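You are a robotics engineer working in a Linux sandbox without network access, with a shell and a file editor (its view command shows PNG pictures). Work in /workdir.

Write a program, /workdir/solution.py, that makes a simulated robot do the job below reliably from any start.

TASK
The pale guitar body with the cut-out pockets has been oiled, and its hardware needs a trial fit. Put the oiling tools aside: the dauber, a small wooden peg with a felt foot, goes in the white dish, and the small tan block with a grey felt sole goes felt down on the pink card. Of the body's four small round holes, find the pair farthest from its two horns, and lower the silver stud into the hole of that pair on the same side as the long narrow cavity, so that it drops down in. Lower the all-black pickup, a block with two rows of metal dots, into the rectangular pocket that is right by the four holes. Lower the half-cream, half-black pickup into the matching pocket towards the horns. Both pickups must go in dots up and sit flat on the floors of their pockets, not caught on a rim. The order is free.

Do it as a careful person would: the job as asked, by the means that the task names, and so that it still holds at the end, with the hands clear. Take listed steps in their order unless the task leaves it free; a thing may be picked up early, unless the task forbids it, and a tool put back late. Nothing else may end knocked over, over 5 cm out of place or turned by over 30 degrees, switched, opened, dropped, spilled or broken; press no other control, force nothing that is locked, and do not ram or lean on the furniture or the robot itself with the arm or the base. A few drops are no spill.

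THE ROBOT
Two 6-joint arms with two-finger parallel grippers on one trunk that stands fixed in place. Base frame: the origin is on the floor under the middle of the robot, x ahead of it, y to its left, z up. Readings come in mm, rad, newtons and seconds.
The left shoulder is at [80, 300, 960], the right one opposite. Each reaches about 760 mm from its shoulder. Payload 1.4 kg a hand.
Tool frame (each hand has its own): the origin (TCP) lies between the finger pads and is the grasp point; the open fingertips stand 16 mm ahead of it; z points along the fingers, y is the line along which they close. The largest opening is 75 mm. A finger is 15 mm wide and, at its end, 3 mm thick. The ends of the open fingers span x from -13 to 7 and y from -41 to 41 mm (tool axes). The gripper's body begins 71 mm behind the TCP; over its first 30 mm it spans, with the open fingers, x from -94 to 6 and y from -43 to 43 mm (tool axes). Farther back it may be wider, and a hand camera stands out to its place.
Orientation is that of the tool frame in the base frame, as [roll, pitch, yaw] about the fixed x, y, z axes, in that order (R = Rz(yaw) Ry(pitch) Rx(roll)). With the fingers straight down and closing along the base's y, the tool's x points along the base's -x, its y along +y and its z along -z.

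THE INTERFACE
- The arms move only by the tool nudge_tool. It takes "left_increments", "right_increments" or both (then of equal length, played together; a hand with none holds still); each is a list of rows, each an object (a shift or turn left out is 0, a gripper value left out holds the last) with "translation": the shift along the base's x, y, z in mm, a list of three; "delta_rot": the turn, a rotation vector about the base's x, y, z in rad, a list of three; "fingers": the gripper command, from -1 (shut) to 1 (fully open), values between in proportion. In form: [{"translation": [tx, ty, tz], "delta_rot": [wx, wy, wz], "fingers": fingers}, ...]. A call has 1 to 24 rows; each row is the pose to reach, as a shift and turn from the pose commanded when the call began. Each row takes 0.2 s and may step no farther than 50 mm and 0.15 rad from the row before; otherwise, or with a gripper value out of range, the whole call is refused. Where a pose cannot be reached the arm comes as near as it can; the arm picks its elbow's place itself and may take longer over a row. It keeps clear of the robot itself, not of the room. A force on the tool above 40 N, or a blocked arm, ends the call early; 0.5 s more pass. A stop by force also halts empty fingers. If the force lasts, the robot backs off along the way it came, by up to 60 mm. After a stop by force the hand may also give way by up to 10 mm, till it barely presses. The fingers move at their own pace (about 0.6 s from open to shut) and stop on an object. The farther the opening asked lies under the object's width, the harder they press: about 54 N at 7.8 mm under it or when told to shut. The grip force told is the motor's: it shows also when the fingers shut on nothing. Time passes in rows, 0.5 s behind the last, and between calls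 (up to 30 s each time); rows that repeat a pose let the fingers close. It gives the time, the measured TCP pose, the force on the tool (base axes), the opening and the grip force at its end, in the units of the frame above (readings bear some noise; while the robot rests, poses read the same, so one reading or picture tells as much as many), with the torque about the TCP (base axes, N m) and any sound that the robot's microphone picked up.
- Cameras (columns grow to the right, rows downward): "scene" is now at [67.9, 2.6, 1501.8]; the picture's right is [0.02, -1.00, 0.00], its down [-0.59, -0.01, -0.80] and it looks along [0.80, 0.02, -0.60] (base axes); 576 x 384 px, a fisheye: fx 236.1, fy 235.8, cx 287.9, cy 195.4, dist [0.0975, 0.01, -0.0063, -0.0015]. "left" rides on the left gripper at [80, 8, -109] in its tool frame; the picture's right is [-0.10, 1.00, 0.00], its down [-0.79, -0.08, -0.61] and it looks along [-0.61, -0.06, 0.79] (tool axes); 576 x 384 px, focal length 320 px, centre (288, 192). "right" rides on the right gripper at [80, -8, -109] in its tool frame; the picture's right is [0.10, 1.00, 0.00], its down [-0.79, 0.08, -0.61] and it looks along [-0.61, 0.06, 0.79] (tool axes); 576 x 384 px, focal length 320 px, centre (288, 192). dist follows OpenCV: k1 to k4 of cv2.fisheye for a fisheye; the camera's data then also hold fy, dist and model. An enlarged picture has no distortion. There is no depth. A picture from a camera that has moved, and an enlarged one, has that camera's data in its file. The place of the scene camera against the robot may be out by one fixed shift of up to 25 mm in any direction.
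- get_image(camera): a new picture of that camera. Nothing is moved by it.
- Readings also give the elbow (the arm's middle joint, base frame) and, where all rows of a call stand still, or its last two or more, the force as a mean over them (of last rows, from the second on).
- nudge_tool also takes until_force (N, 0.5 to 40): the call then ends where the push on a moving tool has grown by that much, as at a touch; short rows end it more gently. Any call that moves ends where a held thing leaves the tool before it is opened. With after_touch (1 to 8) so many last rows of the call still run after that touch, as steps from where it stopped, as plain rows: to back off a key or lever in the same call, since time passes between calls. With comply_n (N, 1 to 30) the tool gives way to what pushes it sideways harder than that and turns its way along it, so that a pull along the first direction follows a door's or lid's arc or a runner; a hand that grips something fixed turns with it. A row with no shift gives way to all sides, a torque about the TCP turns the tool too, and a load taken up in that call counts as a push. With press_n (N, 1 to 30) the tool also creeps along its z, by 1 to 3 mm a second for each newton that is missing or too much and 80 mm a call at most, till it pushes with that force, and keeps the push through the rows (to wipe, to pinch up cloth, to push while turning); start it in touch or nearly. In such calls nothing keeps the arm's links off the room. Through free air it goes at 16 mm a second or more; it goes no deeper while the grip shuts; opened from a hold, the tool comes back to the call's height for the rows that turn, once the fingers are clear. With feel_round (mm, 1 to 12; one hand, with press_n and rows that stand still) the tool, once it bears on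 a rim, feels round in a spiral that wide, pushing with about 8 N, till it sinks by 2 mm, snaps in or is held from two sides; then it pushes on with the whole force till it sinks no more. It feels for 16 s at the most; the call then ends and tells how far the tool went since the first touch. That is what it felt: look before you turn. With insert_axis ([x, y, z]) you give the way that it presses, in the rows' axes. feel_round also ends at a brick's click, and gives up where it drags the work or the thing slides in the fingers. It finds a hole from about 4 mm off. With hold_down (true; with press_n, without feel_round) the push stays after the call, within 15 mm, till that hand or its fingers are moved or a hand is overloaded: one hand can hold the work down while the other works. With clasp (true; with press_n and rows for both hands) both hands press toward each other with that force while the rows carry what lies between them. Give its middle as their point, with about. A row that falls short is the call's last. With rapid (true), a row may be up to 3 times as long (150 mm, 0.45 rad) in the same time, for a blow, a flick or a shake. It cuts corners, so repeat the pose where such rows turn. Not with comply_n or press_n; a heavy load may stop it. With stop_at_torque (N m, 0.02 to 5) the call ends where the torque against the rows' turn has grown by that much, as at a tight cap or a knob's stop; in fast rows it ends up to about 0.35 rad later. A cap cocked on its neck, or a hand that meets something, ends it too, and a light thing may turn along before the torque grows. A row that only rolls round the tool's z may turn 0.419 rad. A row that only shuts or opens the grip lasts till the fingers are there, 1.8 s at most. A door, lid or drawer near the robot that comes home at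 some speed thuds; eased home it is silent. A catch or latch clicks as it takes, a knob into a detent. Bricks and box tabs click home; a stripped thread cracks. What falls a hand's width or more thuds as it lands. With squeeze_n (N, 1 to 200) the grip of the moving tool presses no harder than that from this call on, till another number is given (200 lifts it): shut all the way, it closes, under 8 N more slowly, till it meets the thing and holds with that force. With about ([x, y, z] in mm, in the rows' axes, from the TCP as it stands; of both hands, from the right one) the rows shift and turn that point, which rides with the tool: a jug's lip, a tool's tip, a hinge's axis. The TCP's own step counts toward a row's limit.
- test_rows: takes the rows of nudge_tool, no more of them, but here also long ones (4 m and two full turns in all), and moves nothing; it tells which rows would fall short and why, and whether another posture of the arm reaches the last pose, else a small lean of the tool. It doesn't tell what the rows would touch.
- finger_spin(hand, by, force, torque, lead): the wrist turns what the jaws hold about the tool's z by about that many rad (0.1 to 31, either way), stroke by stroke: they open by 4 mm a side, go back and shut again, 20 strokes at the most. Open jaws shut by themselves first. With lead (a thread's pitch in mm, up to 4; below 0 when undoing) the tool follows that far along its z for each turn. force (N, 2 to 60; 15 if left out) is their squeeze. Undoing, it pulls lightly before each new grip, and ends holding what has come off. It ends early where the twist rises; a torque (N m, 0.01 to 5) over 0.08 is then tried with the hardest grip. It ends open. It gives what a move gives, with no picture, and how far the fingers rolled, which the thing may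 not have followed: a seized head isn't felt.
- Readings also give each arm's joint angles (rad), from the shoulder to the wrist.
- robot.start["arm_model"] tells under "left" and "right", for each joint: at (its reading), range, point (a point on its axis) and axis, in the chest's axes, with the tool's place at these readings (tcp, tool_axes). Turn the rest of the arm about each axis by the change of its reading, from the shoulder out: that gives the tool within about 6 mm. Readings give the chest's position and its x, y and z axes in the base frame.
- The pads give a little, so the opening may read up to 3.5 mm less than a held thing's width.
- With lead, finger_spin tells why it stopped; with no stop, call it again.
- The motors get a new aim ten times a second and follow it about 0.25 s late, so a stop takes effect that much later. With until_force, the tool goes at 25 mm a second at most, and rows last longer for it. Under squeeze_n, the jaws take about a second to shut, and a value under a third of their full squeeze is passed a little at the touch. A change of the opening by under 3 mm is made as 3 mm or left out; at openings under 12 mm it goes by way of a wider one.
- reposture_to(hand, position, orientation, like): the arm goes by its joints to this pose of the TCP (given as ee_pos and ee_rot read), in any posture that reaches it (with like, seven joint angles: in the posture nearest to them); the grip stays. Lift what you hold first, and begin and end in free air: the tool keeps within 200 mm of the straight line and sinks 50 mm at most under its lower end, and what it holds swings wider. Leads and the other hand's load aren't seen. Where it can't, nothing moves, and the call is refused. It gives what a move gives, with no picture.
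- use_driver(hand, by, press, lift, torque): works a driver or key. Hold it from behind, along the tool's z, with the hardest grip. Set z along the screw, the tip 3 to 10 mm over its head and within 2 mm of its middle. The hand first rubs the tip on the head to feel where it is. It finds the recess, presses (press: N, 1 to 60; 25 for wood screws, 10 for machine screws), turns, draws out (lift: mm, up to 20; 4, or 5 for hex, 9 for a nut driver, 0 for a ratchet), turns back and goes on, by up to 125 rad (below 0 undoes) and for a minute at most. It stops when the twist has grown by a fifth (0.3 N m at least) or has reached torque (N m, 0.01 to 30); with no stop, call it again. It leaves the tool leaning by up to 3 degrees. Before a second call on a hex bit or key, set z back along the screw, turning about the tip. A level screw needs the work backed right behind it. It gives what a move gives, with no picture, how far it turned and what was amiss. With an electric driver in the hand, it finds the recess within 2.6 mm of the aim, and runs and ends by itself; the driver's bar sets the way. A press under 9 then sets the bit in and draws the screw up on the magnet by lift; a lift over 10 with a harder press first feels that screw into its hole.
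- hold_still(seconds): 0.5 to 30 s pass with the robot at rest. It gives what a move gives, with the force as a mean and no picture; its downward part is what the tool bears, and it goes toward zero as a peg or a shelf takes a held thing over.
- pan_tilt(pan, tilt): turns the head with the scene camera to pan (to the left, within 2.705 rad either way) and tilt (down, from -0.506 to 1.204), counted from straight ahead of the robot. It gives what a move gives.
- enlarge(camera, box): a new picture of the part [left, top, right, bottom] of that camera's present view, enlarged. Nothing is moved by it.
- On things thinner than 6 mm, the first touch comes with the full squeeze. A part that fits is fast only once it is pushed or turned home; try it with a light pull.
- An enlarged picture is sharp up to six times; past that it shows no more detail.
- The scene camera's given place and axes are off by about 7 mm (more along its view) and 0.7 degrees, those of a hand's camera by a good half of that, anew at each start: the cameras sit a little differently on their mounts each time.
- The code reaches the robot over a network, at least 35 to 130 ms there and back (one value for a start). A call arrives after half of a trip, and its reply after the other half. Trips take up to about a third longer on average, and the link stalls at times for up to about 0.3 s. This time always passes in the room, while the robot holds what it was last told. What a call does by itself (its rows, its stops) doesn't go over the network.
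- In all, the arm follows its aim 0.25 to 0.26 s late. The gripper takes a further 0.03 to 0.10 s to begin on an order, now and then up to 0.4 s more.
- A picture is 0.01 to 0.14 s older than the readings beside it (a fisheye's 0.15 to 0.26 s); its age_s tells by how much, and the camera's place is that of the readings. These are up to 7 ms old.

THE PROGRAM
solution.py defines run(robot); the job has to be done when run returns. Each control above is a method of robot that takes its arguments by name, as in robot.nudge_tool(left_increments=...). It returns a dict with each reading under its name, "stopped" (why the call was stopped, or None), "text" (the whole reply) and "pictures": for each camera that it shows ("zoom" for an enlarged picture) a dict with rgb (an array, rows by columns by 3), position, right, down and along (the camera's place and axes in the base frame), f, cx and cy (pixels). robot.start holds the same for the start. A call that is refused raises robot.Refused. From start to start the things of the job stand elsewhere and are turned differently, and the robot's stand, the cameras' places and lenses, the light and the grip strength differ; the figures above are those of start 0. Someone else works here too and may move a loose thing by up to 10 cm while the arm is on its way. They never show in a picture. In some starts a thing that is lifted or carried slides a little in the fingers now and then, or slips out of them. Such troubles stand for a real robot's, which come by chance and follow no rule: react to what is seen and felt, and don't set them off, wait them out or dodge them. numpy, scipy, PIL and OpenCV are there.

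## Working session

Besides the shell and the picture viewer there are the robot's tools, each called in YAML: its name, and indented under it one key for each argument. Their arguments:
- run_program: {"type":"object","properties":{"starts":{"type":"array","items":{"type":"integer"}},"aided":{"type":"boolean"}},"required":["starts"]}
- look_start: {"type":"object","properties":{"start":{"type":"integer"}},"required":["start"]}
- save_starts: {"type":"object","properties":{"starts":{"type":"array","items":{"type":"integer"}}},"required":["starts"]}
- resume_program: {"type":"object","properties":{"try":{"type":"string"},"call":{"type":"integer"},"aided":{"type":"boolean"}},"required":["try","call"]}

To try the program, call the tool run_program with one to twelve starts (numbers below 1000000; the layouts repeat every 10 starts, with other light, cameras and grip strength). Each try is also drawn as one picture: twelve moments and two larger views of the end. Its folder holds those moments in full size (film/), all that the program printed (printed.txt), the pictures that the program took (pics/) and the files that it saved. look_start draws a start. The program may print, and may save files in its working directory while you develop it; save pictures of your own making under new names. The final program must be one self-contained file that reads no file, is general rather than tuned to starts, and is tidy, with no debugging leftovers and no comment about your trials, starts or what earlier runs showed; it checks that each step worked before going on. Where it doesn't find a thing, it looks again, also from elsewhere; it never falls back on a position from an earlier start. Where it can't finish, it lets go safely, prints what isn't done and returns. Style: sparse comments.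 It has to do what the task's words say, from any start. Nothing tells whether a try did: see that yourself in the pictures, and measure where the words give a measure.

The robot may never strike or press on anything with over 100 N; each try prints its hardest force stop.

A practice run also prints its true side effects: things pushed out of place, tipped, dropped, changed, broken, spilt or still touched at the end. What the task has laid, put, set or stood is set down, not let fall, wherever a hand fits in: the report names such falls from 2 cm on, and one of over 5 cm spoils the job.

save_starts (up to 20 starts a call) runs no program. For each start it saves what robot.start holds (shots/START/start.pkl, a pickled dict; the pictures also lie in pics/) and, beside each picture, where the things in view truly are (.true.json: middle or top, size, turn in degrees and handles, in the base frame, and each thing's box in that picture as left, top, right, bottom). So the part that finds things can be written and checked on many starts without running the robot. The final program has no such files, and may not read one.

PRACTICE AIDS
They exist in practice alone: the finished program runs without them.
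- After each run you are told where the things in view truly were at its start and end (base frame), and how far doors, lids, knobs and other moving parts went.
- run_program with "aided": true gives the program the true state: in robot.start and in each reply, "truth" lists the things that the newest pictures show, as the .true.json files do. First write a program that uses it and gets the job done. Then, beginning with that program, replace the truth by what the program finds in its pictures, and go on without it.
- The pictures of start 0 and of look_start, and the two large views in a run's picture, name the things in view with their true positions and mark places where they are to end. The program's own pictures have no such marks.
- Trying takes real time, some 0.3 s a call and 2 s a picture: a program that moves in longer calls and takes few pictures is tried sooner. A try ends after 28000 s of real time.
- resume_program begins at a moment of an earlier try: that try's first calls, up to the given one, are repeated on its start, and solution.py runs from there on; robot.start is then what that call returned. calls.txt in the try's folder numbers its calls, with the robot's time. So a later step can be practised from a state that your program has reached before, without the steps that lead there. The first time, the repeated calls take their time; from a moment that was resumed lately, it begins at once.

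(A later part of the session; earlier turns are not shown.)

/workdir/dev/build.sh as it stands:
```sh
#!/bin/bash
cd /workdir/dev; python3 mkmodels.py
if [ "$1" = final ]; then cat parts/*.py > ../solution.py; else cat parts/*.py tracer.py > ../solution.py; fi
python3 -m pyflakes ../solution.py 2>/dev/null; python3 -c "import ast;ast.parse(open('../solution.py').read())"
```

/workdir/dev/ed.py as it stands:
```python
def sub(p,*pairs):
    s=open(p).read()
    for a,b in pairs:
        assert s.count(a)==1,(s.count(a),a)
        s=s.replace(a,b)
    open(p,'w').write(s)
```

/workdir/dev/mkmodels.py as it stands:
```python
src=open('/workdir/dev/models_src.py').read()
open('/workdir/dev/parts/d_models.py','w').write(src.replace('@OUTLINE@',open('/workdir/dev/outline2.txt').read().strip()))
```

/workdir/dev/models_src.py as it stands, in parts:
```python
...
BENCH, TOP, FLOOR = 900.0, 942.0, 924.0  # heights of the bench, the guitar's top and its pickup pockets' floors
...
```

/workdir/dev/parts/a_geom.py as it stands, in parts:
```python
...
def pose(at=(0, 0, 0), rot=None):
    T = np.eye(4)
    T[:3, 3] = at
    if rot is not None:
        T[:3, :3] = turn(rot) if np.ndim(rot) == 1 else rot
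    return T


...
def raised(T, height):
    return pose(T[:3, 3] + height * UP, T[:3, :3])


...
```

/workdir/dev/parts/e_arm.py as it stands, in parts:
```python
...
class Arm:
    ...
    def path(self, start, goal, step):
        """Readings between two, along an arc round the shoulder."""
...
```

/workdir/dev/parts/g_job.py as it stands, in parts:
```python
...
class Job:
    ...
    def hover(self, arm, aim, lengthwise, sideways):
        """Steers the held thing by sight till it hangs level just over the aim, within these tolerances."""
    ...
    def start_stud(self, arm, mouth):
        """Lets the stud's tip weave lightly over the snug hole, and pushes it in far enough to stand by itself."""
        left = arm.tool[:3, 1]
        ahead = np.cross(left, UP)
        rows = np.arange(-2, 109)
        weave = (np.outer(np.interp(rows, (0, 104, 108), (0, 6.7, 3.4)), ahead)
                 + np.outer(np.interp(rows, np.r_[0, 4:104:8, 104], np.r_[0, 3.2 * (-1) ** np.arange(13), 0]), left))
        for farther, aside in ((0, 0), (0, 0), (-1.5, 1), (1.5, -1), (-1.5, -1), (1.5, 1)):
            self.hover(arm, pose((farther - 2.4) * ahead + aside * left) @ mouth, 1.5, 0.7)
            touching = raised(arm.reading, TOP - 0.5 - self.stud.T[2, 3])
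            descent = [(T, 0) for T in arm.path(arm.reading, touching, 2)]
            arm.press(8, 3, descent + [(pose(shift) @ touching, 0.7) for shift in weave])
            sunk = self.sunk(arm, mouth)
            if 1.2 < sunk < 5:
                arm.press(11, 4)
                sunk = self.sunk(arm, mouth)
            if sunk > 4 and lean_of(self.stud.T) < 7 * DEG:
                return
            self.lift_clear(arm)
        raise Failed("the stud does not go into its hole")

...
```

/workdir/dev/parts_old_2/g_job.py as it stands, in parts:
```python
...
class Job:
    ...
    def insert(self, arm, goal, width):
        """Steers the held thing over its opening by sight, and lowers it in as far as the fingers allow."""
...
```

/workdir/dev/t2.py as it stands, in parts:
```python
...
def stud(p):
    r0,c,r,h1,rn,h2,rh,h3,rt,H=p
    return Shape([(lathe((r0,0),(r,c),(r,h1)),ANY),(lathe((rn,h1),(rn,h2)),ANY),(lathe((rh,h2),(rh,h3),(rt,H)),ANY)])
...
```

```bash
cd /workdir/dev; cat parts/d_models.py; cat tracer.py; cat summ.py; ls /workdir
```

```text
# ---------------------------------------------------------------- the things of the job, each in its own frame

BENCH, TOP, FLOOR = 900.0, 942.0, 924.0  # heights of the bench, the guitar's top and its pickup pockets' floors
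DISH_HEIGHT = 36.3
ANY, LIGHTER, DARKER = (0, 0, 0), (1, 0, 0), (-1, 0, 0)

# Edge of the guitar's top face in tenths of a millimetre; the horns point along -y, the long cavity lies at -x.
CONTOUR = np.array([pair.split(",") for pair in """
1004,-2159 1043,-2138 1079,-2111 1100,-2090 1136,-2043 1157,-2003 1179,-1948 1193,-1890 1203,-1816 1204,-1741
1198,-1667 1187,-1608 1156,-1493 1098,-1340 1001,-1122 980,-1066 959,-995 939,-893 931,-803 932,-744 942,-655 967,-554
998,-470 1029,-402 1086,-297 1231,-54 1319,102 1394,248 1438,342 1503,509 1540,622 1584,780 1609,882 1632,1014
1644,1117 1646,1207 1639,1311 1623,1399 1595,1499 1543,1623 1485,1727 1395,1846 1333,1910 1287,1948 1226,1991
1161,2028 1107,2054 1010,2090 909,2119 763,2146 644,2159 510,2168 331,2171 123,2167 -100,2169 -500,2155 -653,2138
-756,2123 -844,2104 -972,2066 -1056,2034 -1110,2009 -1163,1981 -1226,1941 -1274,1906 -1342,1847 -1394,1794 -1432,1748
-1475,1687 -1535,1584 -1578,1489 -1602,1419 -1618,1361 -1639,1244 -1645,1169 -1646,1095 -1643,1020 -1630,902 -1604,770
-1555,598 -1495,446 -1421,299 -1337,159 -1278,72 -1127,-132 -1061,-231 -1025,-296 -993,-363 -978,-405 -962,-463
-955,-507 -953,-581 -958,-641 -967,-685 -997,-784 -1059,-936 -1079,-992 -1094,-1050 -1105,-1109 -1108,-1183
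-1104,-1243 -1086,-1315 -1057,-1383 -1025,-1434 -985,-1478 -963,-1497 -912,-1529 -884,-1539 -830,-1450 -771,-1383
-725,-1345 -688,-1320 -647,-1301 -605,-1287 -531,-1277 -487,-1281 -443,-1291 -402,-1309 -366,-1335 -336,-1368
-314,-1407 -303,-1412 -301,-1397 -317,-1234 -328,-1223 -370,-1208 -383,-1200 -389,-1187 -402,-1128 -413,-1119
-442,-1111 -468,-1097 -528,-1092 -587,-1100 -615,-1109 -653,-1132 -721,-1190 -749,-1200 -808,-1208 -837,-1202
-893,-1182 -935,-1139 -950,-1114 -957,-1055 -953,-1025 -924,-957 -868,-909 -797,-885 -784,-878 -775,-866 -770,-852
-769,-345 -772,-301 -884,-8 -931,68 -942,78 -1034,127 -1053,150 -1141,450 -1157,474 -1213,525 -1227,550 -1246,607
-1232,740 -1233,770 -1319,1055 -1319,1070 -1308,1098 -1266,1160 -1244,1179 -1088,1230 -1058,1233 -1044,1229 -984,1185
-973,1174 -960,1148 -644,122 -633,94 -624,82 -611,75 -597,71 -567,69 -552,72 -526,85 -454,104 -445,116 -420,202
-411,214 -398,221 -383,224 273,239 303,236 315,229 325,217 331,188 329,128 336,116 379,105 391,96 399,83 401,68 401,9
396,-20 385,-31 372,-37 342,-41 329,-49 323,-153 317,-166 305,-176 292,-181 262,-184 -423,-202 -498,-198 -572,-210
-585,-217 -595,-228 -602,-257 -604,-734 -598,-748 -588,-759 -575,-766 -441,-777 -292,-778 -39,-769 274,-767 304,-769
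318,-774 329,-784 335,-798 339,-827 339,-872 346,-885 390,-893 404,-899 415,-909 421,-923 425,-952 424,-1012 420,-1026
411,-1038 398,-1045 383,-1048 353,-1048 343,-1057 340,-1146 327,-1173 315,-1182 300,-1185 241,-1182 226,-1186
224,-1201 228,-1305 228,-1663 231,-1678 247,-1680 306,-1676 351,-1677 454,-1690 512,-1705 568,-1725 662,-1771
723,-1814 768,-1853 808,-1897 853,-1956 883,-2008 907,-2062 925,-2119 933,-2163 946,-2171 961,-2173
""".split()], float) / 10
HOLES = np.array([[-47.0, 85.6], [34.4, 87.3], [-42.6, 41.5], [31.1, 49.3]])
HOLE_RADIUS = 4.9

# Seen edges of one finger in the tool's frame, with y counted outward from its pad.
FINGER = np.array([[5.99, 25.02, -53.7], [5.78, 7.59, -11.8], [5.62, 2.79, 15.63], [5.27, 0, 15.07], [-5.99, 0, 15.0],
                   [-26.58, 0.24, -9.74]])


def guitar_edges(step):
    rims = [closed(ring(HOLE_RADIUS, 0, hole)[::-1]) for hole in HOLES]
    lines = [along(closed(np.c_[CONTOUR, np.zeros(len(CONTOUR))]), step)] + [along(rim, step / 2) for rim in rims]
    points, directions = (np.vstack(column) for column in zip(*lines))
    return points, -directions, np.tile(DARKER, (len(points), 1)).astype(float)


GUITAR_EDGES = guitar_edges(3.0)
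BRIDGE_POCKET = pose((-5.4, 1.3, FLOOR - TOP), 0.5 * DEG * UP)
NECK_POCKET = pose((-4.2, -97.2, FLOOR - TOP), 0.4 * DEG * UP)
STUD_HOLE = pose((-47.0, 84.4, 916 - TOP))


def guitar_relief():
    """Heights over the guitar's own frame, a millimetre to the cell, with its origin at cell (250, 250)."""
    top = cv2.fillPoly(np.zeros((500, 500), np.uint8), [(CONTOUR[:, ::-1] + 250).round().astype(np.int32)], 1)
    body = cv2.morphologyEx(top, cv2.MORPH_CLOSE, cv2.getStructuringElement(cv2.MORPH_ELLIPSE, (61, 61)))
    relief = np.where(body, 911.0, BENCH)
    relief[208:284, 230:274] = relief[210:285, 131:174] = FLOOR
    relief[219:274, 72:162] = 911.0
    return np.where(top, TOP, relief).astype(np.float32)


RELIEF = guitar_relief()

# Tints against the bench's colour (logarithms of green, red over green, blue over green) and their spreads.
TINTS = {"orange": ((-0.7, 0.22, -0.46), (0.5, 0.09, 0.11)), "tan": ((-0.05, 0.08, -0.22), (0.25, 0.05, 0.07)),
         "white": ((-0.15, -0.09, 0.06), (0.25, 0.035, 0.035)), "pink": ((-0.08, 0.2, 0.24), (0.4, 0.12, 0.08)),
         "black": ((-1.15, -0.09, 0.11), (0.7, 0.06, 0.06)), "cream": ((0.2, -0.06, 0.01), (0.22, 0.12, 0.14)),
         "chrome": ((-0.5, -0.09, 0.06), (0.7, 0.045, 0.045)), "steel": ((-0.5, -0.01, -0.01), (0.22, 0.06, 0.06))}
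WOOD = (0.3, -0.3, -0.9)


class Thing:
    """period: the turn about its upright after which it looks the same (0 if round). probes: (points, tint, weight).

    grips: (heading in its own frame, width, distance short of its middle), taken at grip_height.
    """

    def __init__(self, name, shape, probes, period, foot, grips=(), grip_height=0.0):
        self.name, self.shape, self.probes, self.period, self.foot = name, shape, probes, period, foot
        self.grips, self.grip_height = grips, grip_height
        self.T = None


def pickup(name, half):
    marks = [(ring(2.4, 18.4, (9.93 * i, y), 10), ANY, 0.25, 1) for i in np.arange(6) - 2.5 for y in (-8.65, 8.65)]
    rim = np.roll(rounded(65.7, 16.7, 8.35, 18.4, 8.7), 3, 0)[:16]
    marks.append((np.vstack([rim, rim * [-1, -1, 1]]), ANY, -1, 0.45))
    bobbins = [(slab(65.7, 16.7, 8.35, 15.8, 18.4, y), shade)
               for y, shade in ((-8.7, LIGHTER), (8.7, LIGHTER if half == "black" else ANY))]
    rows = [box((-27, -10, 10, 27), (4 * side, 13 * side), [18.4]) for side in (-1, 1)]
    if half == "black":
        probes = [(slab(60, 28, 7, 4, 18.4)[::2], "black", 1), (np.vstack(rows), "cream", -0.7)]
    else:
        probes = [(rows[0], "black", 0.5), (rows[1], "cream", 0.5), (rows[1], "black", -0.7)]
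    probes.append((rounded(96, 66, 25, 9)[::2], "black", -1.3))
    return Thing(name, Shape([(slab(66, 33.5, 6.8, 1.6, 15.8), LIGHTER)] + bobbins, marks), probes,
                 np.pi if half == "black" else 2 * np.pi, 12, ((0, 34, 0), (0, 34, 14), (np.pi / 2, 66, 0)), 19.5)


def make_things():
    stud = Shape([(lathe((3.9, 0), (4.55, 1), (4.55, 24.9)), ANY), (lathe((3.2, 24.9), (3.2, 31.8)), ANY),
                  (lathe((6.45, 31.8), (6.45, 34.6), (3.7, 36.5)), ANY)])
    dauber = Shape([(lathe((13, 0), (13, 10)), ANY), (lathe((13, 10), (13, 17.7), (11.4, 20.5), (7.7, 25.7)), WOOD),
                    (lathe((7, 25.7), (8.95, 59.8), (5.2, 63.8)), WOOD)])
    block = Shape([(slab(60, 40, 1.5, 0, 6), ANY),
                   (np.vstack([slab(52.5, 31.5, 0.5, 6, 32), slab(59.2, 38.2, 3.2, 10, 28)]), WOOD)])
    round_block = np.vstack([box((-38, 38), (-12, 12), [32]), box([0], (-28, 28), [32])])
    dish = Shape([(lathe((26.4, 0), (36, 31)), ANY), (lathe((37.9, 31), (37.9, DISH_HEIGHT)), None)],
                 [(ring(37.4, DISH_HEIGHT, count=48), (-0.8, 0.3, 0.5), 0.25, 1)])
    card = Shape([(slab(127, 76, 0.5, 0.5, 1.8), (0, -0.8, 0.6))])
    return (
        Thing("dauber", dauber, [(box([0], [0], (22, 32, 42, 52, 62)), "orange", 1),
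                                 (box([0], (-18, 18), (40, 60)), "orange", -1)], 0, 0, ((0, 17.5, 0),), 53),
        Thing("felt block", block, [(box((-22, 0, 22), (-12, 12), [32]), "tan", 1), (round_block, "tan", -1)],
              np.pi, 12, ((0, 39, 0), (np.pi / 2, 59, 0)), 23),
        pickup("cream and black pickup", "cream"),
        pickup("black pickup", "black"),
        Thing("stud", stud, [(box([0], [0], (4, 9, 14, 19)), "steel", 0.5), (ring(3, 36, count=4), "chrome", 0.5),
                             (box([0], (-10, 10), (10, 20)), "steel", -0.4), (ring(11, 36, count=6), "chrome", -0.5)],
              0, 0, ((0, 13, 0),), 33.2),
        Thing("white dish", dish, [(np.vstack([ring(12, 36, count=4), ring(27, 36, count=8)]), "white", 1),
                                   (ring(50, 36, count=8), "white", -1)], 0, 12),
        Thing("pink card", card, [(box((-55, 0, 55), (-30, 30), [2]), "pink", 1),
                                  (box((-75, 0, 75), (-50, 50), [2]), "pink", -1)], np.pi, 12))


# ======== development trace (not part of the final program)
import functools, pickle as _pk, time as _time, traceback as _tb
np.set_printoptions(precision=1, suppress=True, linewidth=200)
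_log = open("trace.txt", "w", buffering=1)
_n = [0]
_rec = []
def _say(*a):
    print(*a, file=_log)
_fit = fit
def fit(views, model, place, prior, reaches, shift=None, start=None):
    r = _fit(views, model, place, prior, reaches, shift, start)
    _last[:] = [views, model, place(r.x), r, place(np.zeros(len(r.x)))]
    if _best[0] is None or r.hits > _best[0][3].hits: _best[0] = list(_last)
    return r
_last = []; _best = [None]
def _shot(tag):
    if _best[0] is None: return ""
    views, model, T, r, T0 = _best[0]
    ims = []
    for v in views[:2]:
        im = v.rgb[..., ::-1].copy()
        for TT, c in ((T0, (255, 128, 0)), (T, (0, 0, 255))):
            e = model(v, TT)
            for u in e.pixels[::1 if TT is T else 3]: cv2.circle(im, (int(u[0] * 16), int(u[1] * 16)), 9, c, -1, cv2.LINE_AA, 4)
        ims.append(im)
    _n[0] += 1
    if tag != "inspect" or r.share < 0.8: cv2.imwrite("fit_%03d_%s.jpg" % (_n[0], tag), np.hstack(ims), [1, 88])
    d = twist_between(T0, T)
    return "#%d share %.2f hits %d moved(cam) %s %s" % (_n[0], r.share, r.hits, d[:3], d[3:] / DEG)
def _pack(v):
    if isinstance(v, View): return ("view", cv2.imencode(".png", v.rgb)[1].tobytes(), v.f, v.centre, v.told, cv2.imencode(".png", v.hidden)[1].tobytes())
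    if isinstance(v, Thing): return ("thing", v.name)
    if isinstance(v, Arm): return ("arm", v.side, {k: _pack(getattr(v, k)) for k in ("told_mount", "mount", "error", "cov", "last_look", "play", "held", "hold", "first_hold", "lens")}, {k: x for k, x in v.state.items() if k != "pictures"})
    if isinstance(v, list): return [_pack(x) for x in v]
    return v
def _snap(name, w, a, k):
    _pk.dump(dict(name=name, guitar=w.guitar, eye_error=w.eye_error, things={t.name: t.T for t in w.things}, args=[_pack(x) for x in a], kw=k), open("snap_%03d.pkl" % (_n[0] + 1), "wb"))
def _wrap(cls, name, after):
    f = getattr(cls, name)
    @functools.wraps(f)
    def g(self, *a, **k):
        if name.startswith(("sight_", "inspect", "survey")): _best[0] = None
        out = err = None
        if name.startswith("sight_"): _snap(name, self, a, k)
        try:
            out = f(self, *a, **k); return out
        except Exception as e:
            err = e; raise
        finally:
            try: after(self, a, k, out, err)
            except Exception: _say("trace error", _tb.format_exc())
    setattr(cls, name, g)
_W = [None]
def _rel(T):
    T = inv(_W[0].guitar) @ T
    return "%s yaw %.1f lean %.1f" % (T[:3, 3], bearing(T[:, 0]) / DEG, lean_of(T) / DEG)
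def _tool(arm, T=None):
    T = inv(_W[0].guitar) @ (arm.tool if T is None else T)
    return "%s head %.1f tilt %.1f roll %.1f" % (T[:3, 3], bearing(T[:, 1]) / DEG - 90, np.arccos(-T[2, 2]) / DEG, np.arcsin(T[2, 1]) / DEG)
_wrap(World, "survey", lambda s, a, k, o, e: (_W.__setitem__(0, s), _say("survey", _shot("survey"), s.guitar[:3, 3] if s.guitar is not None else None, e or "")))
_wrap(World, "inspect", lambda s, a, k, o, e: _say("inspect", a[0].name, _shot("inspect"), _rel(o[0]) if o else e))
_wrap(World, "sight_guitar", lambda s, a, k, o, e: (_say("  guitar", o, _shot("guitar"), "tool", _tool(a[0])), _rec.append((a[0].side, o, a[0].last_look, a[0].corrected(a[0].last_look), _best[0][3].hits if _best[0] else 0)), _pk.dump(_rec, open("looks.pkl", "wb"))))
_wrap(World, "sight_thing", lambda s, a, k, o, e: _say("  thing", a[1].name, _shot("thing"), _rel(a[1].T), o, e or ""))
_wrap(World, "sight_held", lambda s, a, k, o, e: _say("  held", _shot("held"), _rel(a[0].tool @ a[0].hold), "pad in thing", apply(inv(a[0].hold), PAD), e or ""))
_wrap(World, "calibrate", lambda s, a, k, o, e: _say("calibrated", a[0].side, twist_between(a[0].told_mount, a[0].mount)[:3], a[0].error[:3], a[0].error[11:14], a[0].error[14:17] / DEG, e or ""))
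_wrap(Arm, "send", lambda s, a, k, o, e: _say("    send", s.side[0], len(a[0]), "t", s.state["time_s"], "miss", twist_between(a[0][-1], s.reading)[:3], "gap", s.gap, "F", s.state[s.side + "_contact_force"], "room %.2f" % s.posture(s.reading)[1], _tool(s) if _W[0] else "", s.state["stopped"] or "", [l for l in s.state["text"].split("\n") if "sound" in l or "short" in l or "reach" in l] or ""))
_wrap(Job, "choose", lambda s, a, k, o, e: _say("choose", a[0].name, e or (o[0].arm.side, "%.1f %.1f" % (o[0].cost, o[1].cost if o[1] else 0), _tool(o[0].arm, o[0].tool), o[1] and _tool(o[0].arm, o[1].tool), o[2] is not None and _rel(o[2]))))
for _name in ("take", "put", "put_back", "insert_pickup", "start_stud", "press_home", "set_down"):
    _wrap(Job, _name, lambda s, a, k, o, e, _name=_name: _say(_name, e or "ok"))
_wrap(World, "sight_seated", lambda s, a, k, o, e: _say("seated", a[1].name, _shot("seated"), a[1].T is not None and _rel(a[1].T)))
def _look(s, a, k, o, e):
    arm, goal = a
    if arm.held is None or e: return
    T = arm.tool @ arm.hold; eye = (arm.tool @ arm.mount)[:3, 3]
    r = unit((T[:3, 3] - eye) * [1, 1, 0]); m = twist_between(goal, T)
    _say("LOOK", arm.held.name[:6], "along %.2f across %.2f over %.2f" % (m[:3] @ r, m[:3] @ np.cross(UP, r), m[2]), "rot", m[3:] / DEG, "elev %.0f" % (np.arcsin(unit(eye - T[:3, 3])[2]) / DEG), "slide", twist_between(pose(PAD), arm.hold @ inv(arm.first_hold) @ pose(PAD)) / [1, 1, 1, DEG, DEG, DEG])
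_wrap(Job, "look", _look)
_wrap(Arm, "press", lambda s, a, k, o, e: _say("PRESS", np.round(a[:2], 1), "F", s.state[s.side + "_contact_force"], s.state["stopped"] or "", e or ""))
_wrap(Job, "hover", lambda s, a, k, o, e: _say("HOVER", o, e or ""))
def _truth(s, a, k, o, e):
    r = s.robot.get_image(camera=a[0].side) if "truth" in s.robot.start else {}
    t = r.get("truth")
    if t:
        if isinstance(t, dict): t = sum((v if isinstance(v, list) else [v] for v in t.values()), [])
        _say("TRUE", [(x["name"], x.get("centre") or x.get("top"), x.get("tilt")) for x in t if x["name"] in ("bridge stud", "lower tailpiece hole")])
_wrap(Job, "sunk", _truth)
_print = print
def print(*a, **k):
    _print(*a, **k)
    if "file" not in k: _print("PRINT", *a, file=_log)
import sys,glob,re
for d in sorted(sum((glob.glob(f'/workdir/runs/{a}*') for a in sys.argv[1:]),[])):
    t=open(d+'/trace.txt').read().split('\n')
    print('==',d.split('/')[-1])
    out=[];hov=0
    for l in t:
        if l.startswith('choose'):
            m=re.match(r"choose (\S+).*?\('(\w)\w+', '([^']*)'.*?tilt ([\d.]+)",l)
            out.append('\n  '+(f"{m[1]} {m[2]} [{m[3]}] t{m[4]}"+('' if l.endswith('False)') else ' RELAY') if m else l))
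        elif l.startswith('PRINT'): out.append('<'+l[6:]+'>')
        elif l.startswith('PRESS'): out.append('P'+re.match(r'PRESS \[ *([\d.]+)',l)[1].rstrip('.')+('!' if 'stopped' in l else ''))
        elif l.startswith('HOVER'): out.append('H' if 'True' in l else 'h')
        elif l.startswith('seated'): out.append('S'+(re.search(r'(\[[^\]]*\]) yaw \S+ (lean \S+)',l).expand(r'\1\2') if 'yaw' in l else 'x'))
    print(' '.join(out).lstrip('\n'))
dev
m.png
m0.png
m1.png
m2.png
pics
runs
shots
solution.py
start0
```

```bash
cd /workdir/dev; ./build.sh; awk 'length>120' parts/*.py | head; python3 summ.py 041 040; df -h /workdir | tail -1
```

```text
== 040_start44
  dauber r [0.1 0.1] t42.5 
  felt l [0.0 0.6] t37.5 
  cream r [0.1 0.1] t42.5 H S[ -6.1 -96.8 -16.8]lean 1.8 
  black l [0.0 0.2] t32.5 RELAY 
  black r [0.5 0.5] t55.0 H S[ -2.6   0.8 -17.7]lean 1.0 
  stud r [0.3 0.3] t52.5 H P8 H P8 H P8 H P8 P11! 
  stud l [0.1 0.0] t42.5 P10 P12 P12 P13 S[-46.8  85.  -24.8]lean 0.1 <Everything is in place.>
== 040_start48
  dauber r [0.0 0.0] t35.0 
  felt l [0.0 0.0] t30.0 
  cream r [0.0 0.1] t35.0 H S[ -4.5 -98.  -16.6]lean 0.7 
  black l [0.6 0.3] t45.0 h h h h h h <the black pickup does not go into its pocket> 
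  black l [0.9 0.6] t45.0 H S[ -6.4  -0.9 -17.4]lean 0.5 
  stud r [0.1 0.1] t45.0 H P8 P11 
  stud l [0.0 0.0] t30.0 P10 P12 P12 S[-46.5  84.8 -25.2]lean 0.4 <Everything is in place.>
== 040_start51
  dauber r [0.0 0.0] t30.0 
  felt l [0.0 0.1] t30.0 
  cream r [0.0 0.0] t30.0 H S[ -5.1 -97.2 -16.3]lean 0.6 
  black l [0.1 0.3] t30.0 RELAY 
  black r [0.1 0.1] t40.0 H S[ -4.3  -0.2 -17.1]lean 0.8 
  stud r [0.1 0.1] t40.0 H P8 P11 
  stud l [0.0 0.0] t37.5 P10 S[-46.9  85.4 -25.1]lean 0.3 <Everything is in place.>
== 040_start52
  dauber r [0.0 0.0] t30.0 
  felt l [0.0 0.0] t30.0 
  cream r [0.0 0.0] t30.0 H S[ -4.3 -96.7 -16.5]lean 0.7 
  black l [0.5 0.8] t52.5 H S[ -4.3   1.6 -17.7]lean 1.0 
  stud r [0.1 0.1] t40.0 H P8 P11 
  stud l [0.0 0.0] t32.5 P10 P12 S[-47.   85.2 -24.9]lean 0.7 <Everything is in place.>
== 040_start55
  dauber r [0.0 0.0] t35.0 
  felt l [0.0 0.6] t32.5 <the felt block is not where it was> 
  felt l [0.4 0.9] t37.5 
  cream r [0.0 0.0] t30.0 <the right arm was stopped: stopped in row 4 (right hand): the held thing left the tool; the commanded pose is now the measured one> <the cream and black pickup slipped out of the fingers> 
  cream r [0.3 0.3] t30.0 H S[ -5.4 -97.9 -16.4]lean 0.7 
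  black l [0.1 0.3] t30.0 RELAY 
  black r [0.1 0.1] t40.0 H S[ -4.3   0.1 -17.7]lean 1.0 
  stud r [0.1 0.1] t40.0 H P8 h P8 P11 
  stud l [0.1 0.0] t40.0 P10 P12 P12 P13 P13 P14 S[-46.3  84.9 -24.3]lean 0.7 
  stud l [0.7 0.0] t37.5 P10 P12 S[-46.9  84.5 -25.2]lean 0.4 <Everything is in place.>
== 040_start56
  dauber r [0.1 0.1] t40.0 
  felt l [0.1 0.1] t40.0 <the felt block does not go down> <the felt block does not go down> <the felt block does not go down> <the felt block does not go down> 
  felt l [0.4 0.4] t40.0 
  cream r [0.0 0.0] t35.0 H S[ -5.4 -98.2 -16.6]lean 0.6 
  black l [0.7 0.7] t47.5 RELAY 
  black r [0.1 0.1] t42.5 H S[ -6.5  -0.9 -14.9]lean 1.0 
  choose black pickup no arm can bring the black pickup to its place <no arm can bring the black pickup to its place> 
  choose black pickup no arm can bring the black pickup to its place <no arm can bring the black pickup to its place> 
  choose black pickup no arm can bring the black pickup to its place <no arm can bring the black pickup to its place> 
  choose black pickup no arm can bring the black pickup to its place <no arm can bring the black pickup to its place> 
  choose black pickup no arm can bring the black pickup to its place <no arm can bring the black pickup to its place> 
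  choose black pickup no arm can bring the black pickup to its place <no arm can bring the black pickup to its place> 
  stud r [0.1 0.1] t42.5 H P8 H P8 P11 
  stud r [0.1 0.0] t42.5 P10 P12 P12 P13 P13 S[-46.3  85.1 -24.2]lean 0.3 
  stud r [0.7 0.0] t40.0 P10 S[-47.5  84.5 -24.9]lean 0.4 <Not in place: black pickup>
== 040_start57
  dauber r [0.0 0.0] t35.0 
  felt l [0.0 0.2] t30.0 
  cream r [0.0 0.0] t35.0 H S[ -4.3 -97.4 -16.3]lean 0.6 
  black l [0.7 0.8] t55.0 H S[ -5.5   2.6 -17.8]lean 1.0 
  stud r [0.1 0.1] t45.0 H P8 P11 
  stud l [0.0 0.0] t35.0 P10 P12 P12 P13 P13 P14 S[-46.7  86.2 -21.7]lean 0.4 
  stud l [0.0 0.0] t35.0 P10 S[-46.4  85.6 -25.1]lean 0.3 <Everything is in place.>
== 040_start60
  dauber r [0.2 0.2] t50.0 
  felt l [0.1 0.2] t37.5 
  cream r [0.1 0.1] t42.5 H S[  -5.8 -100.9  -16.5]lean 0.5 
  black l [0.5 0.3] t40.0 RELAY 
  black r [0.3 0.3] t50.0 H S[ -5.5   0.2 -16.8]lean 0.4 
  stud r [0.2 0.2] t50.0 H P8 P11! 
  stud l [0.1 0.0] t42.5 P10 P12 P12 S[-47.   85.4 -25. ]lean 0.2 <Everything is in place.>
== 041_start58
  dauber r [0.0 0.0] t35.0 
  felt l [0.0 0.0] t30.0 
  cream r [0.0 0.1] t35.0 H S[ -4.1 -96.1 -16.4]lean 0.7 
  black l [0.7 0.4] t45.0 H S[ -9.    5.1 -15. ]lean 1.1 
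  stud r [0.1 0.2] t45.0 H P8 H P8 P11 
  stud l [0.0 0.0] t30.0 P10 P12 S[-46.9  85.2 -25. ]lean 0.3 <Everything is in place.>
== 041_start59
  dauber r [0.0 0.0] t30.0 
  felt l [0.0 0.6] t30.0 
  cream r [0.0 0.0] t30.0 H S[ -6.3 -96.6 -16.4]lean 0.7 
  black l [0.5 0.3] t30.0 RELAY 
  black r [0.1 0.1] t40.0 H S[ -6.4   0.6 -17.7]lean 1.0 
  stud r [0.1 0.1] t40.0 H P8 H P8 P11 
  stud l [0.0 0.0] t35.0 P10 P12 S[-47.1  85.9 -24.7]lean 0.4 <Everything is in place.>
== 041_start61
  dauber r [0.0 0.0] t30.0 
  felt l [0.0 0.1] t30.0 
  cream r [0.0 0.0] t30.0 H S[ -4.7 -96.6 -16.4]lean 0.7 
  black l [0.1 0.3] t30.0 RELAY 
  black r [0.1 0.1] t40.0 H S[ -5.3  -0.3 -17.2]lean 0.8 
  stud r [0.1 0.1] t40.0 H P8 H P8 P11 
  stud l [0.0 0.0] t37.5 P10 P12 S[-47.5  85.9 -24.7]lean 0.7 <Everything is in place.>
== 041_start62
  dauber r [0.0 0.0] t30.0 
  felt l [0.0 0.0] t30.0 
  cream r [0.0 0.0] t30.0 H S[ -5.7 -99.5 -16.4]lean 0.7 
  black l [0.5 0.8] t52.5 H S[ -5.    0.7 -18.1]lean 0.7 
  stud r [0.1 0.1] t40.0 H P8 H P8 H P8 H P8 H P8 H P8 <the stud does not go into its hole> 
  stud r [0.4 0.4] t40.0 H P8 H P8 H P8 H P8 H P8 P11 
  stud l [0.0 0.0] t32.5 P10 P12 P12 P13 P13 S[-47.6  85.3 -24.6]lean 0.3 <Everything is in place.>
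== 041_start63
  dauber r [0.1 0.1] t45.0 
  felt l [0.0 0.0] t32.5 
  cream r [0.2 0.2] t47.5 <the right arm was stopped: stopped in row 4 (right hand): the held thing left the tool; the commanded pose is now the measured one> <the cream and black pickup slipped out of the fingers> 
  cream r [0.7 0.5] t47.5 H S[ -4.8 -95.6 -16.5]lean 0.7 
  black l [0.6 0.7] t52.5 H S[ -6.    3.  -16.6]lean 1.4 
  stud r [0.4 0.5] t55.0 H P8 P11! 
  stud l [0.0 0.0] t37.5 P10 P12 P12 P13 P13 P14 S[-46.3  84.6 -24.4]lean 0.7 
  stud l [0.7 0.0] t35.0 P10 P12 S[-46.8  84.8 -25.7]lean 0.8 <Everything is in place.>
== 041_start64
<the cream and black pickup is not to be seen> 
  dauber r [0.1 0.1] t42.5 <the cream and black pickup is not to be seen> 
  felt l [0.1 0.6] t35.0 <the cream and black pickup is not to be seen> <the cream and black pickup is not to be seen> <the cream and black pickup is not to be seen> 
  black l [0.0 0.2] t32.5 RELAY <the cream and black pickup is not to be seen> 
  black r [0.5 0.5] t55.0 H S[ -8.2  -0.4 -16.8]lean 0.8 <the cream and black pickup is not to be seen> 
  stud r [0.3 0.3] t52.5 H P8 P11! <the cream and black pickup is not to be seen> 
  stud l [0.1 0.0] t42.5 P10 P12 S[-46.5  85.  -25.4]lean 0.4 <the cream and black pickup is not to be seen> <Not in place: cream and black pickup>
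== 041_start65
  dauber r [0.0 0.0] t35.0 
  felt l [0.0 0.6] t32.5 
  cream r [0.0 0.0] t30.0 H S[ -6.8 -98.8 -16.4]lean 0.7 
  black l [0.1 0.2] t30.0 RELAY <the black pickup is not where it was> 
  black r [1.3 0.7] t52.5 H S[ -5.7   0.6 -17.5]lean 0.6 
  stud r [0.1 0.1] t40.0 H P8 P11 
  stud l [0.0 0.0] t37.5 P10 P12 P12 P13 S[-45.6  84.3 -24.9]lean 0.4 <Everything is in place.>
== 041_start66
  dauber r [0.1 0.1] t40.0 
  felt l [0.1 0.1] t40.0 <the felt block is not where it was> 
  felt l [0.5 0.4] t42.5 
  cream r [0.0 0.0] t35.0 H S[ -4.7 -97.5 -16.5]lean 0.6 
  black l [0.7 0.7] t47.5 RELAY 
  black r [0.2 0.2] t45.0 H S[ -6.    2.1 -17.1]lean 0.8 
  stud r [0.1 0.1] t42.5 H P8 P11 
  stud r [0.1 0.0] t42.5 P10 P12 P12 S[-46.1  84.9 -25.4]lean 0.2 <Everything is in place.>
/dev/vda        252G   13G   69G  16% /
```

```bash
cd /workdir/runs; ls | tail -30; d=$(ls -d 041*62*); grep -E "LOOK stud|PRESS|HOVER|choose stud|PRINT" $d/trace.txt | cut -c1-170 | head -120
```

```text
038_start42
038_start45
039_start40
039_start41
039_start43
039_start44
039_start46
039_start47
039_start48
039_start49
039_start50
039_start51
039_start53
039_start54
040_start44
040_start48
040_start51
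040_start52
040_start55
040_start56
040_start57
040_start60
041_start58
041_start59
041_start61
041_start62
041_start63
041_start64
041_start65
041_start66
HOVER True 
HOVER True 
choose stud ('right', '0.1 0.1', '[ -27.3 -193.9   -4.4] head 5.4 tilt 40.0 roll -0.0', '[-51.7  81.3  37.6] head 33.3 tilt 40.0 roll -0.0', False)
LOOK stud along -4.06 across -2.24 over 13.00 rot [-1.5 -0.  -0.4] elev 27 slide [-0.7 -0.   1.5  0.8 -0.  -0.5]
LOOK stud along -1.40 across 0.66 over 7.65 rot [-0.6  0.   0. ] elev 27 slide [-0.7 -0.1  1.5  0.8 -0.  -0.4]
LOOK stud along -0.79 across 0.36 over 0.70 rot [-0.6 -0.   0.1] elev 27 slide [-0.3 -0.1  0.9  0.8 -0.  -0.5]
HOVER True 
PRESS [8 3] F [0.5, 0.9, -1.3]  
LOOK stud along 0.09 across -0.12 over 1.50 rot [-0.3  0.1  0.3] elev 26 slide [-0.9 -0.   1.6  0.8 -0.  -0.5]
LOOK stud along 4.00 across -0.21 over 9.86 rot [ 0.1 -0.3  0.3] elev 26 slide [-1.  -0.   1.8  0.8 -0.  -0.4]
LOOK stud along 1.21 across 0.10 over 0.40 rot [-0.1  0.1  0.3] elev 26 slide [-0.9 -0.   1.7  0.8 -0.  -0.5]
HOVER True 
PRESS [8 3] F [7.0, 5.6, 2.1]  
LOOK stud along 4.60 across -0.40 over 6.71 rot [ 0.4 -0.9  0.2] elev 25 slide [-1.   0.   1.8  0.8 -0.  -0.5]
LOOK stud along 8.48 across -1.67 over 6.87 rot [ 0.4 -0.9  0.2] elev 25 slide [-1.1 -0.   1.8  0.8 -0.  -0.4]
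LOOK stud along 3.91 across -1.68 over -0.56 rot [ 0.5 -0.9  0.2] elev 25 slide [-0.9 -0.   1.6  0.8 -0.  -0.5]
LOOK stud along -0.42 across -0.31 over 0.74 rot [ 0.1 -0.9 -0. ] elev 25 slide [-0.7 -0.   1.3  0.8 -0.  -0.5]
HOVER True 
PRESS [8 3] F [-6.1, -4.0, -3.9]  
LOOK stud along -3.10 across 1.70 over 2.41 rot [ 0.3 -0.6  0.3] elev 25 slide [-0.9  0.   1.7  0.7 -0.  -0.4]
LOOK stud along -1.25 across 2.90 over 7.33 rot [ 0.5 -0.8  0.2] elev 25 slide [-1.  -0.   1.8  0.7 -0.  -0.4]
LOOK stud along 0.32 across 2.29 over 4.93 rot [ 0.4 -0.7  0.2] elev 25 slide [-0.9 -0.   1.7  0.7 -0.  -0.4]
LOOK stud along -0.20 across 0.24 over 4.75 rot [ 0.4 -0.7  0. ] elev 25 slide [-0.8 -0.1  1.5  0.6 -0.  -0.4]
HOVER True 
PRESS [8 3] F [2.8, 2.7, 0.0]  
LOOK stud along 0.69 across -1.80 over 0.30 rot [ 0.6 -1.   0.1] elev 25 slide [-0.2 -0.1  0.8  0.6 -0.  -0.4]
LOOK stud along 5.14 across -0.94 over 7.92 rot [ 0.6 -1.   0.1] elev 25 slide [-0.4 -0.1  1.   0.6 -0.  -0.3]
LOOK stud along 1.73 across -0.92 over 0.41 rot [ 0.5 -0.8  0.1] elev 25 slide [-0.1 -0.1  0.6  0.6 -0.  -0.4]
LOOK stud along -0.83 across -0.74 over 0.48 rot [ 0.5 -0.8  0.1] elev 25 slide [-0.1 -0.1  0.6  0.6 -0.  -0.3]
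LOOK stud along -1.55 across 0.47 over 4.80 rot [ 0.6 -1.  -0.1] elev 25 slide [-0.1 -0.1  0.7  0.6 -0.4 -0.3]
LOOK stud along 0.11 across 0.20 over 2.56 rot [-0.1 -0.1  0.1] elev 27 slide [-0.1 -0.1  0.7  0.5 -0.3 -0.3]
HOVER True 
PRESS [8 3] F [-0.3, 0.5, -0.3]  
LOOK stud along -0.12 across -0.87 over 0.42 rot [ 0.3 -0.2  0.2] elev 26 slide [-0.1 -0.1  0.6  0.5 -0.4 -0.3]
LOOK stud along 0.58 across -2.10 over 8.40 rot [0.1 0.  0.2] elev 27 slide [-0.1 -0.1  0.7  0.5 -0.4 -0.3]
LOOK stud along 0.04 across -1.32 over 0.56 rot [-0.3  0.6 -0.1] elev 27 slide [-0.1 -0.1  0.7  0.5 -0.  -0.3]
LOOK stud along -1.47 across -1.04 over 1.64 rot [-0.3  0.7 -0.1] elev 27 slide [-0.1 -0.1  0.6  0.5 -0.2 -0.3]
LOOK stud along -0.53 across 0.96 over 2.41 rot [-0.5  0.5 -0.3] elev 27 slide [-0.1 -0.1  0.7  0.5 -0.2 -0.3]
LOOK stud along -0.13 across 0.46 over 2.92 rot [-0.4  0.4 -0.2] elev 27 slide [-0.1 -0.1  0.7  0.5 -0.3 -0.3]
HOVER True 
PRESS [8 3] F [-7.5, -5.1, -5.0]  
LOOK stud along 3.77 across 0.89 over 2.15 rot [-0.1  0.2  0. ] elev 27 slide [-0.1 -0.1  0.7  0.5 -0.  -0.3]
PRINT the stud does not go into its hole
choose stud ('right', '0.4 0.4', '[ -25.9 -193.9   -4.4] head 5.4 tilt 40.0 roll -0.0', '[-51.7  81.3  37.6] head 33.3 tilt 40.0 roll -0.0', False)
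LOOK stud along -5.40 across 0.40 over 10.73 rot [-0.2  1.2 -0.1] elev 27 slide [ 0.1 -0.   0.4 -0.4  0.   0.6]
LOOK stud along 3.01 across 0.40 over 12.22 rot [ 0.2  0.4 -0.1] elev 27 slide [ 0.  -0.   0.5 -0.5  0.   0.5]
LOOK stud along -1.16 across 0.19 over 0.94 rot [-0.2  0.8  0.1] elev 27 slide [ 0.6 -0.1 -0.2 -0.5  0.   0.4]
HOVER True 
PRESS [8 3] F [-4.2, -1.9, -3.8]  
LOOK stud along 0.37 across -0.56 over -0.89 rot [-0.1  0.7  0.2] elev 27 slide [-0.1 -0.   0.6 -0.4  0.   0.5]
LOOK stud along 2.54 across -0.25 over 8.05 rot [-0.2  1.1  0.2] elev 27 slide [ 0.  -0.   0.5 -0.4  0.   0.5]
LOOK stud along -1.05 across -0.29 over 2.59 rot [-0.3  1.2  0.3] elev 27 slide [-0.  -0.   0.5 -0.4  0.1  0.5]
LOOK stud along -0.65 across -0.72 over 3.51 rot [-0.1  0.2 -0.2] elev 26 slide [ 0.  -0.   0.4 -0.4  0.1  0.5]
LOOK stud along -0.12 across 0.00 over 3.59 rot [-0.   0.1 -0.2] elev 26 slide [ 0.  -0.   0.4 -0.4  0.1  0.5]
HOVER True 
PRESS [8 3] F [-3.5, -2.1, -3.0]  
LOOK stud along 0.27 across 0.70 over 0.94 rot [ 0.3  0.1 -0.2] elev 26 slide [ 0.  -0.1  0.4 -0.4  0.   0.5]
LOOK stud along 3.15 across -0.35 over 7.02 rot [ 0.   0.3 -0.3] elev 26 slide [-0.  -0.1  0.5 -0.4  0.   0.5]
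LOOK stud along 2.47 across -0.36 over 1.64 rot [-0.3  0.5 -0.3] elev 27 slide [ 0.  -0.   0.4 -0.3  0.1  0.4]
LOOK stud along -0.14 across -0.58 over 1.72 rot [-0.3  0.5 -0.4] elev 27 slide [ 0.  -0.1  0.4 -0.4  0.   0.5]
HOVER True 
PRESS [8 3] F [-4.3, -2.5, -2.7]  
LOOK stud along -2.20 across 0.68 over 2.16 rot [-0.2  0.2 -0. ] elev 26 slide [ 0.  -0.1  0.4 -0.3  0.1  0.5]
LOOK stud along -0.96 across 2.39 over 8.69 rot [ 0.1  0.2 -0.1] elev 26 slide [-0.  -0.1  0.5 -0.4  0.   0.5]
LOOK stud along 0.21 across 1.88 over 0.93 rot [-0.2  0.4 -0.1] elev 27 slide [ 0.  -0.1  0.4 -0.3  0.1  0.5]
LOOK stud along 0.52 across -0.65 over 3.20 rot [-0.2  0.2 -0.3] elev 27 slide [ 0.  -0.   0.4 -0.3  0.   0.4]
HOVER True 
PRESS [8 3] F [7.9, 5.9, 3.0]  
LOOK stud along 4.07 across -1.50 over 2.49 rot [ 0.1 -0.1 -0.2] elev 26 slide [-0.  -0.   0.4 -0.3  0.3  0.3]
LOOK stud along 6.79 across -1.27 over 7.24 rot [ 0.   0.1 -0.3] elev 26 slide [ 0.  -0.   0.4 -0.3  0.   0.4]
LOOK stud along 3.31 across -1.19 over 0.86 rot [-0.3  0.5 -0.2] elev 26 slide [ 0.2 -0.1  0.2 -0.3  0.4  0.3]
LOOK stud along 0.47 across -0.75 over 0.72 rot [-0.5  0.3 -0.4] elev 26 slide [ 0.2 -0.1  0.1 -0.3  0.5  0.3]
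LOOK stud along -1.94 across -0.55 over 1.76 rot [-0.6  0.4 -0.4] elev 27 slide [ 0.2 -0.1  0.3 -0.3  0.   0.4]
LOOK stud along -1.71 across -0.61 over 2.89 rot [-0.4  0.4 -0.6] elev 27 slide [ 0.2 -0.1  0.3 -0.3  0.   0.4]
LOOK stud along 0.20 across 0.25 over 3.94 rot [-0.3  0.1 -0.5] elev 27 slide [ 0.2 -0.1  0.2 -0.3  0.   0.4]
HOVER True 
PRESS [8 3] F [5.2, 3.9, 2.1]  
LOOK stud along 0.95 across -0.72 over -1.42 rot [-0.3  0.  -0.5] elev 26 slide [-0.2 -0.   0.7 -0.2  0.   0.4]
PRESS [11  4] F [-5.5, -3.5, -5.0]  
LOOK stud along -0.21 across -0.63 over -6.96 rot [-0.3  0.1 -0.3] elev 27 slide [ 0.3 -0.1  0.  -0.2  0.   0.3]
choose stud ('left', '0.0 0.0', '[-50.5  87.6  37.5] head -29.3 tilt 32.5 roll -0.0', None, False)
PRESS [10  6] F [-6.6, 5.4, -4.1]  
LOOK stud along 0.01 across -0.32 over -7.03 rot [0.2 0.2 0.3] elev 36 slide [-0.3 -0.  -1.  -0.1 -0.   0.1]
PRESS [12  6] F [-8.9, 5.8, 0.1]  
LOOK stud along -0.12 across -0.35 over -5.42 rot [-0.2 -0.4 -0. ] elev 36 slide [-0.2  0.  -1.1 -0.1 -0.6  0. ]
PRESS [12  6] F [-5.6, 4.1, 0.4]  
LOOK stud along -0.01 across 0.27 over -2.73 rot [-0.   0.3 -0. ] elev 35 slide [-0.2  0.1 -1.1  0.  -0.  -0. ]
PRESS [13.   3.9] F [6.4, -2.9, 0.8]  
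LOOK stud along -0.25 across -0.03 over -2.35 rot [ 0.1 -0.2  0.2] elev 36 slide [ 0.   0.  -1.4 -0.1 -0.4  0. ]
PRESS [13.   1.5] F [7.2, -3.7, 1.9]  
LOOK stud along -0.10 across 0.12 over -0.27 rot [ 0.2  0.2 -0.1] elev 36 slide [-0.1  0.  -1.3 -0.1 -0.   0.1]
PRINT Everything is in place.
```

```bash
cd /workdir/dev; cp -r parts parts_old_6; cat > /tmp/e.py <<'EOF'
import sys; sys.path.insert(0,'/workdir/dev')
from ed import sub
sub('/workdir/dev/parts/g_job.py',
("""        for farther, aside in ((0, 0), (0, 0), (-1.5, 1), (1.5, -1), (-1.5, -1), (1.5, 1)):
            self.hover(arm, pose((farther - 2.4) * ahead + aside * left) @ mouth, 1.5, 0.7)
            touching = raised(arm.reading, TOP - 0.5 - self.stud.T[2, 3])
""",
"""        offsets = (0, 0), (0, 0), (-1.5, 1), (1.5, -1), (0, 0), (0, 0), (1.5, 1), (-1.5, -1), (-3, 0), (3, 0)
        for (farther, aside), deeper in zip(offsets, itertools.cycle((0.5, 2.0))):
            self.hover(arm, pose((farther - 2.4) * ahead + aside * left) @ mouth, 1.5, 0.7)
            touching = raised(arm.reading, TOP - deeper - self.stud.T[2, 3])
"""))
EOF
python3 /tmp/e.py; ./build.sh; awk 'length>120' parts/*.py
```

```text
(no output)
```

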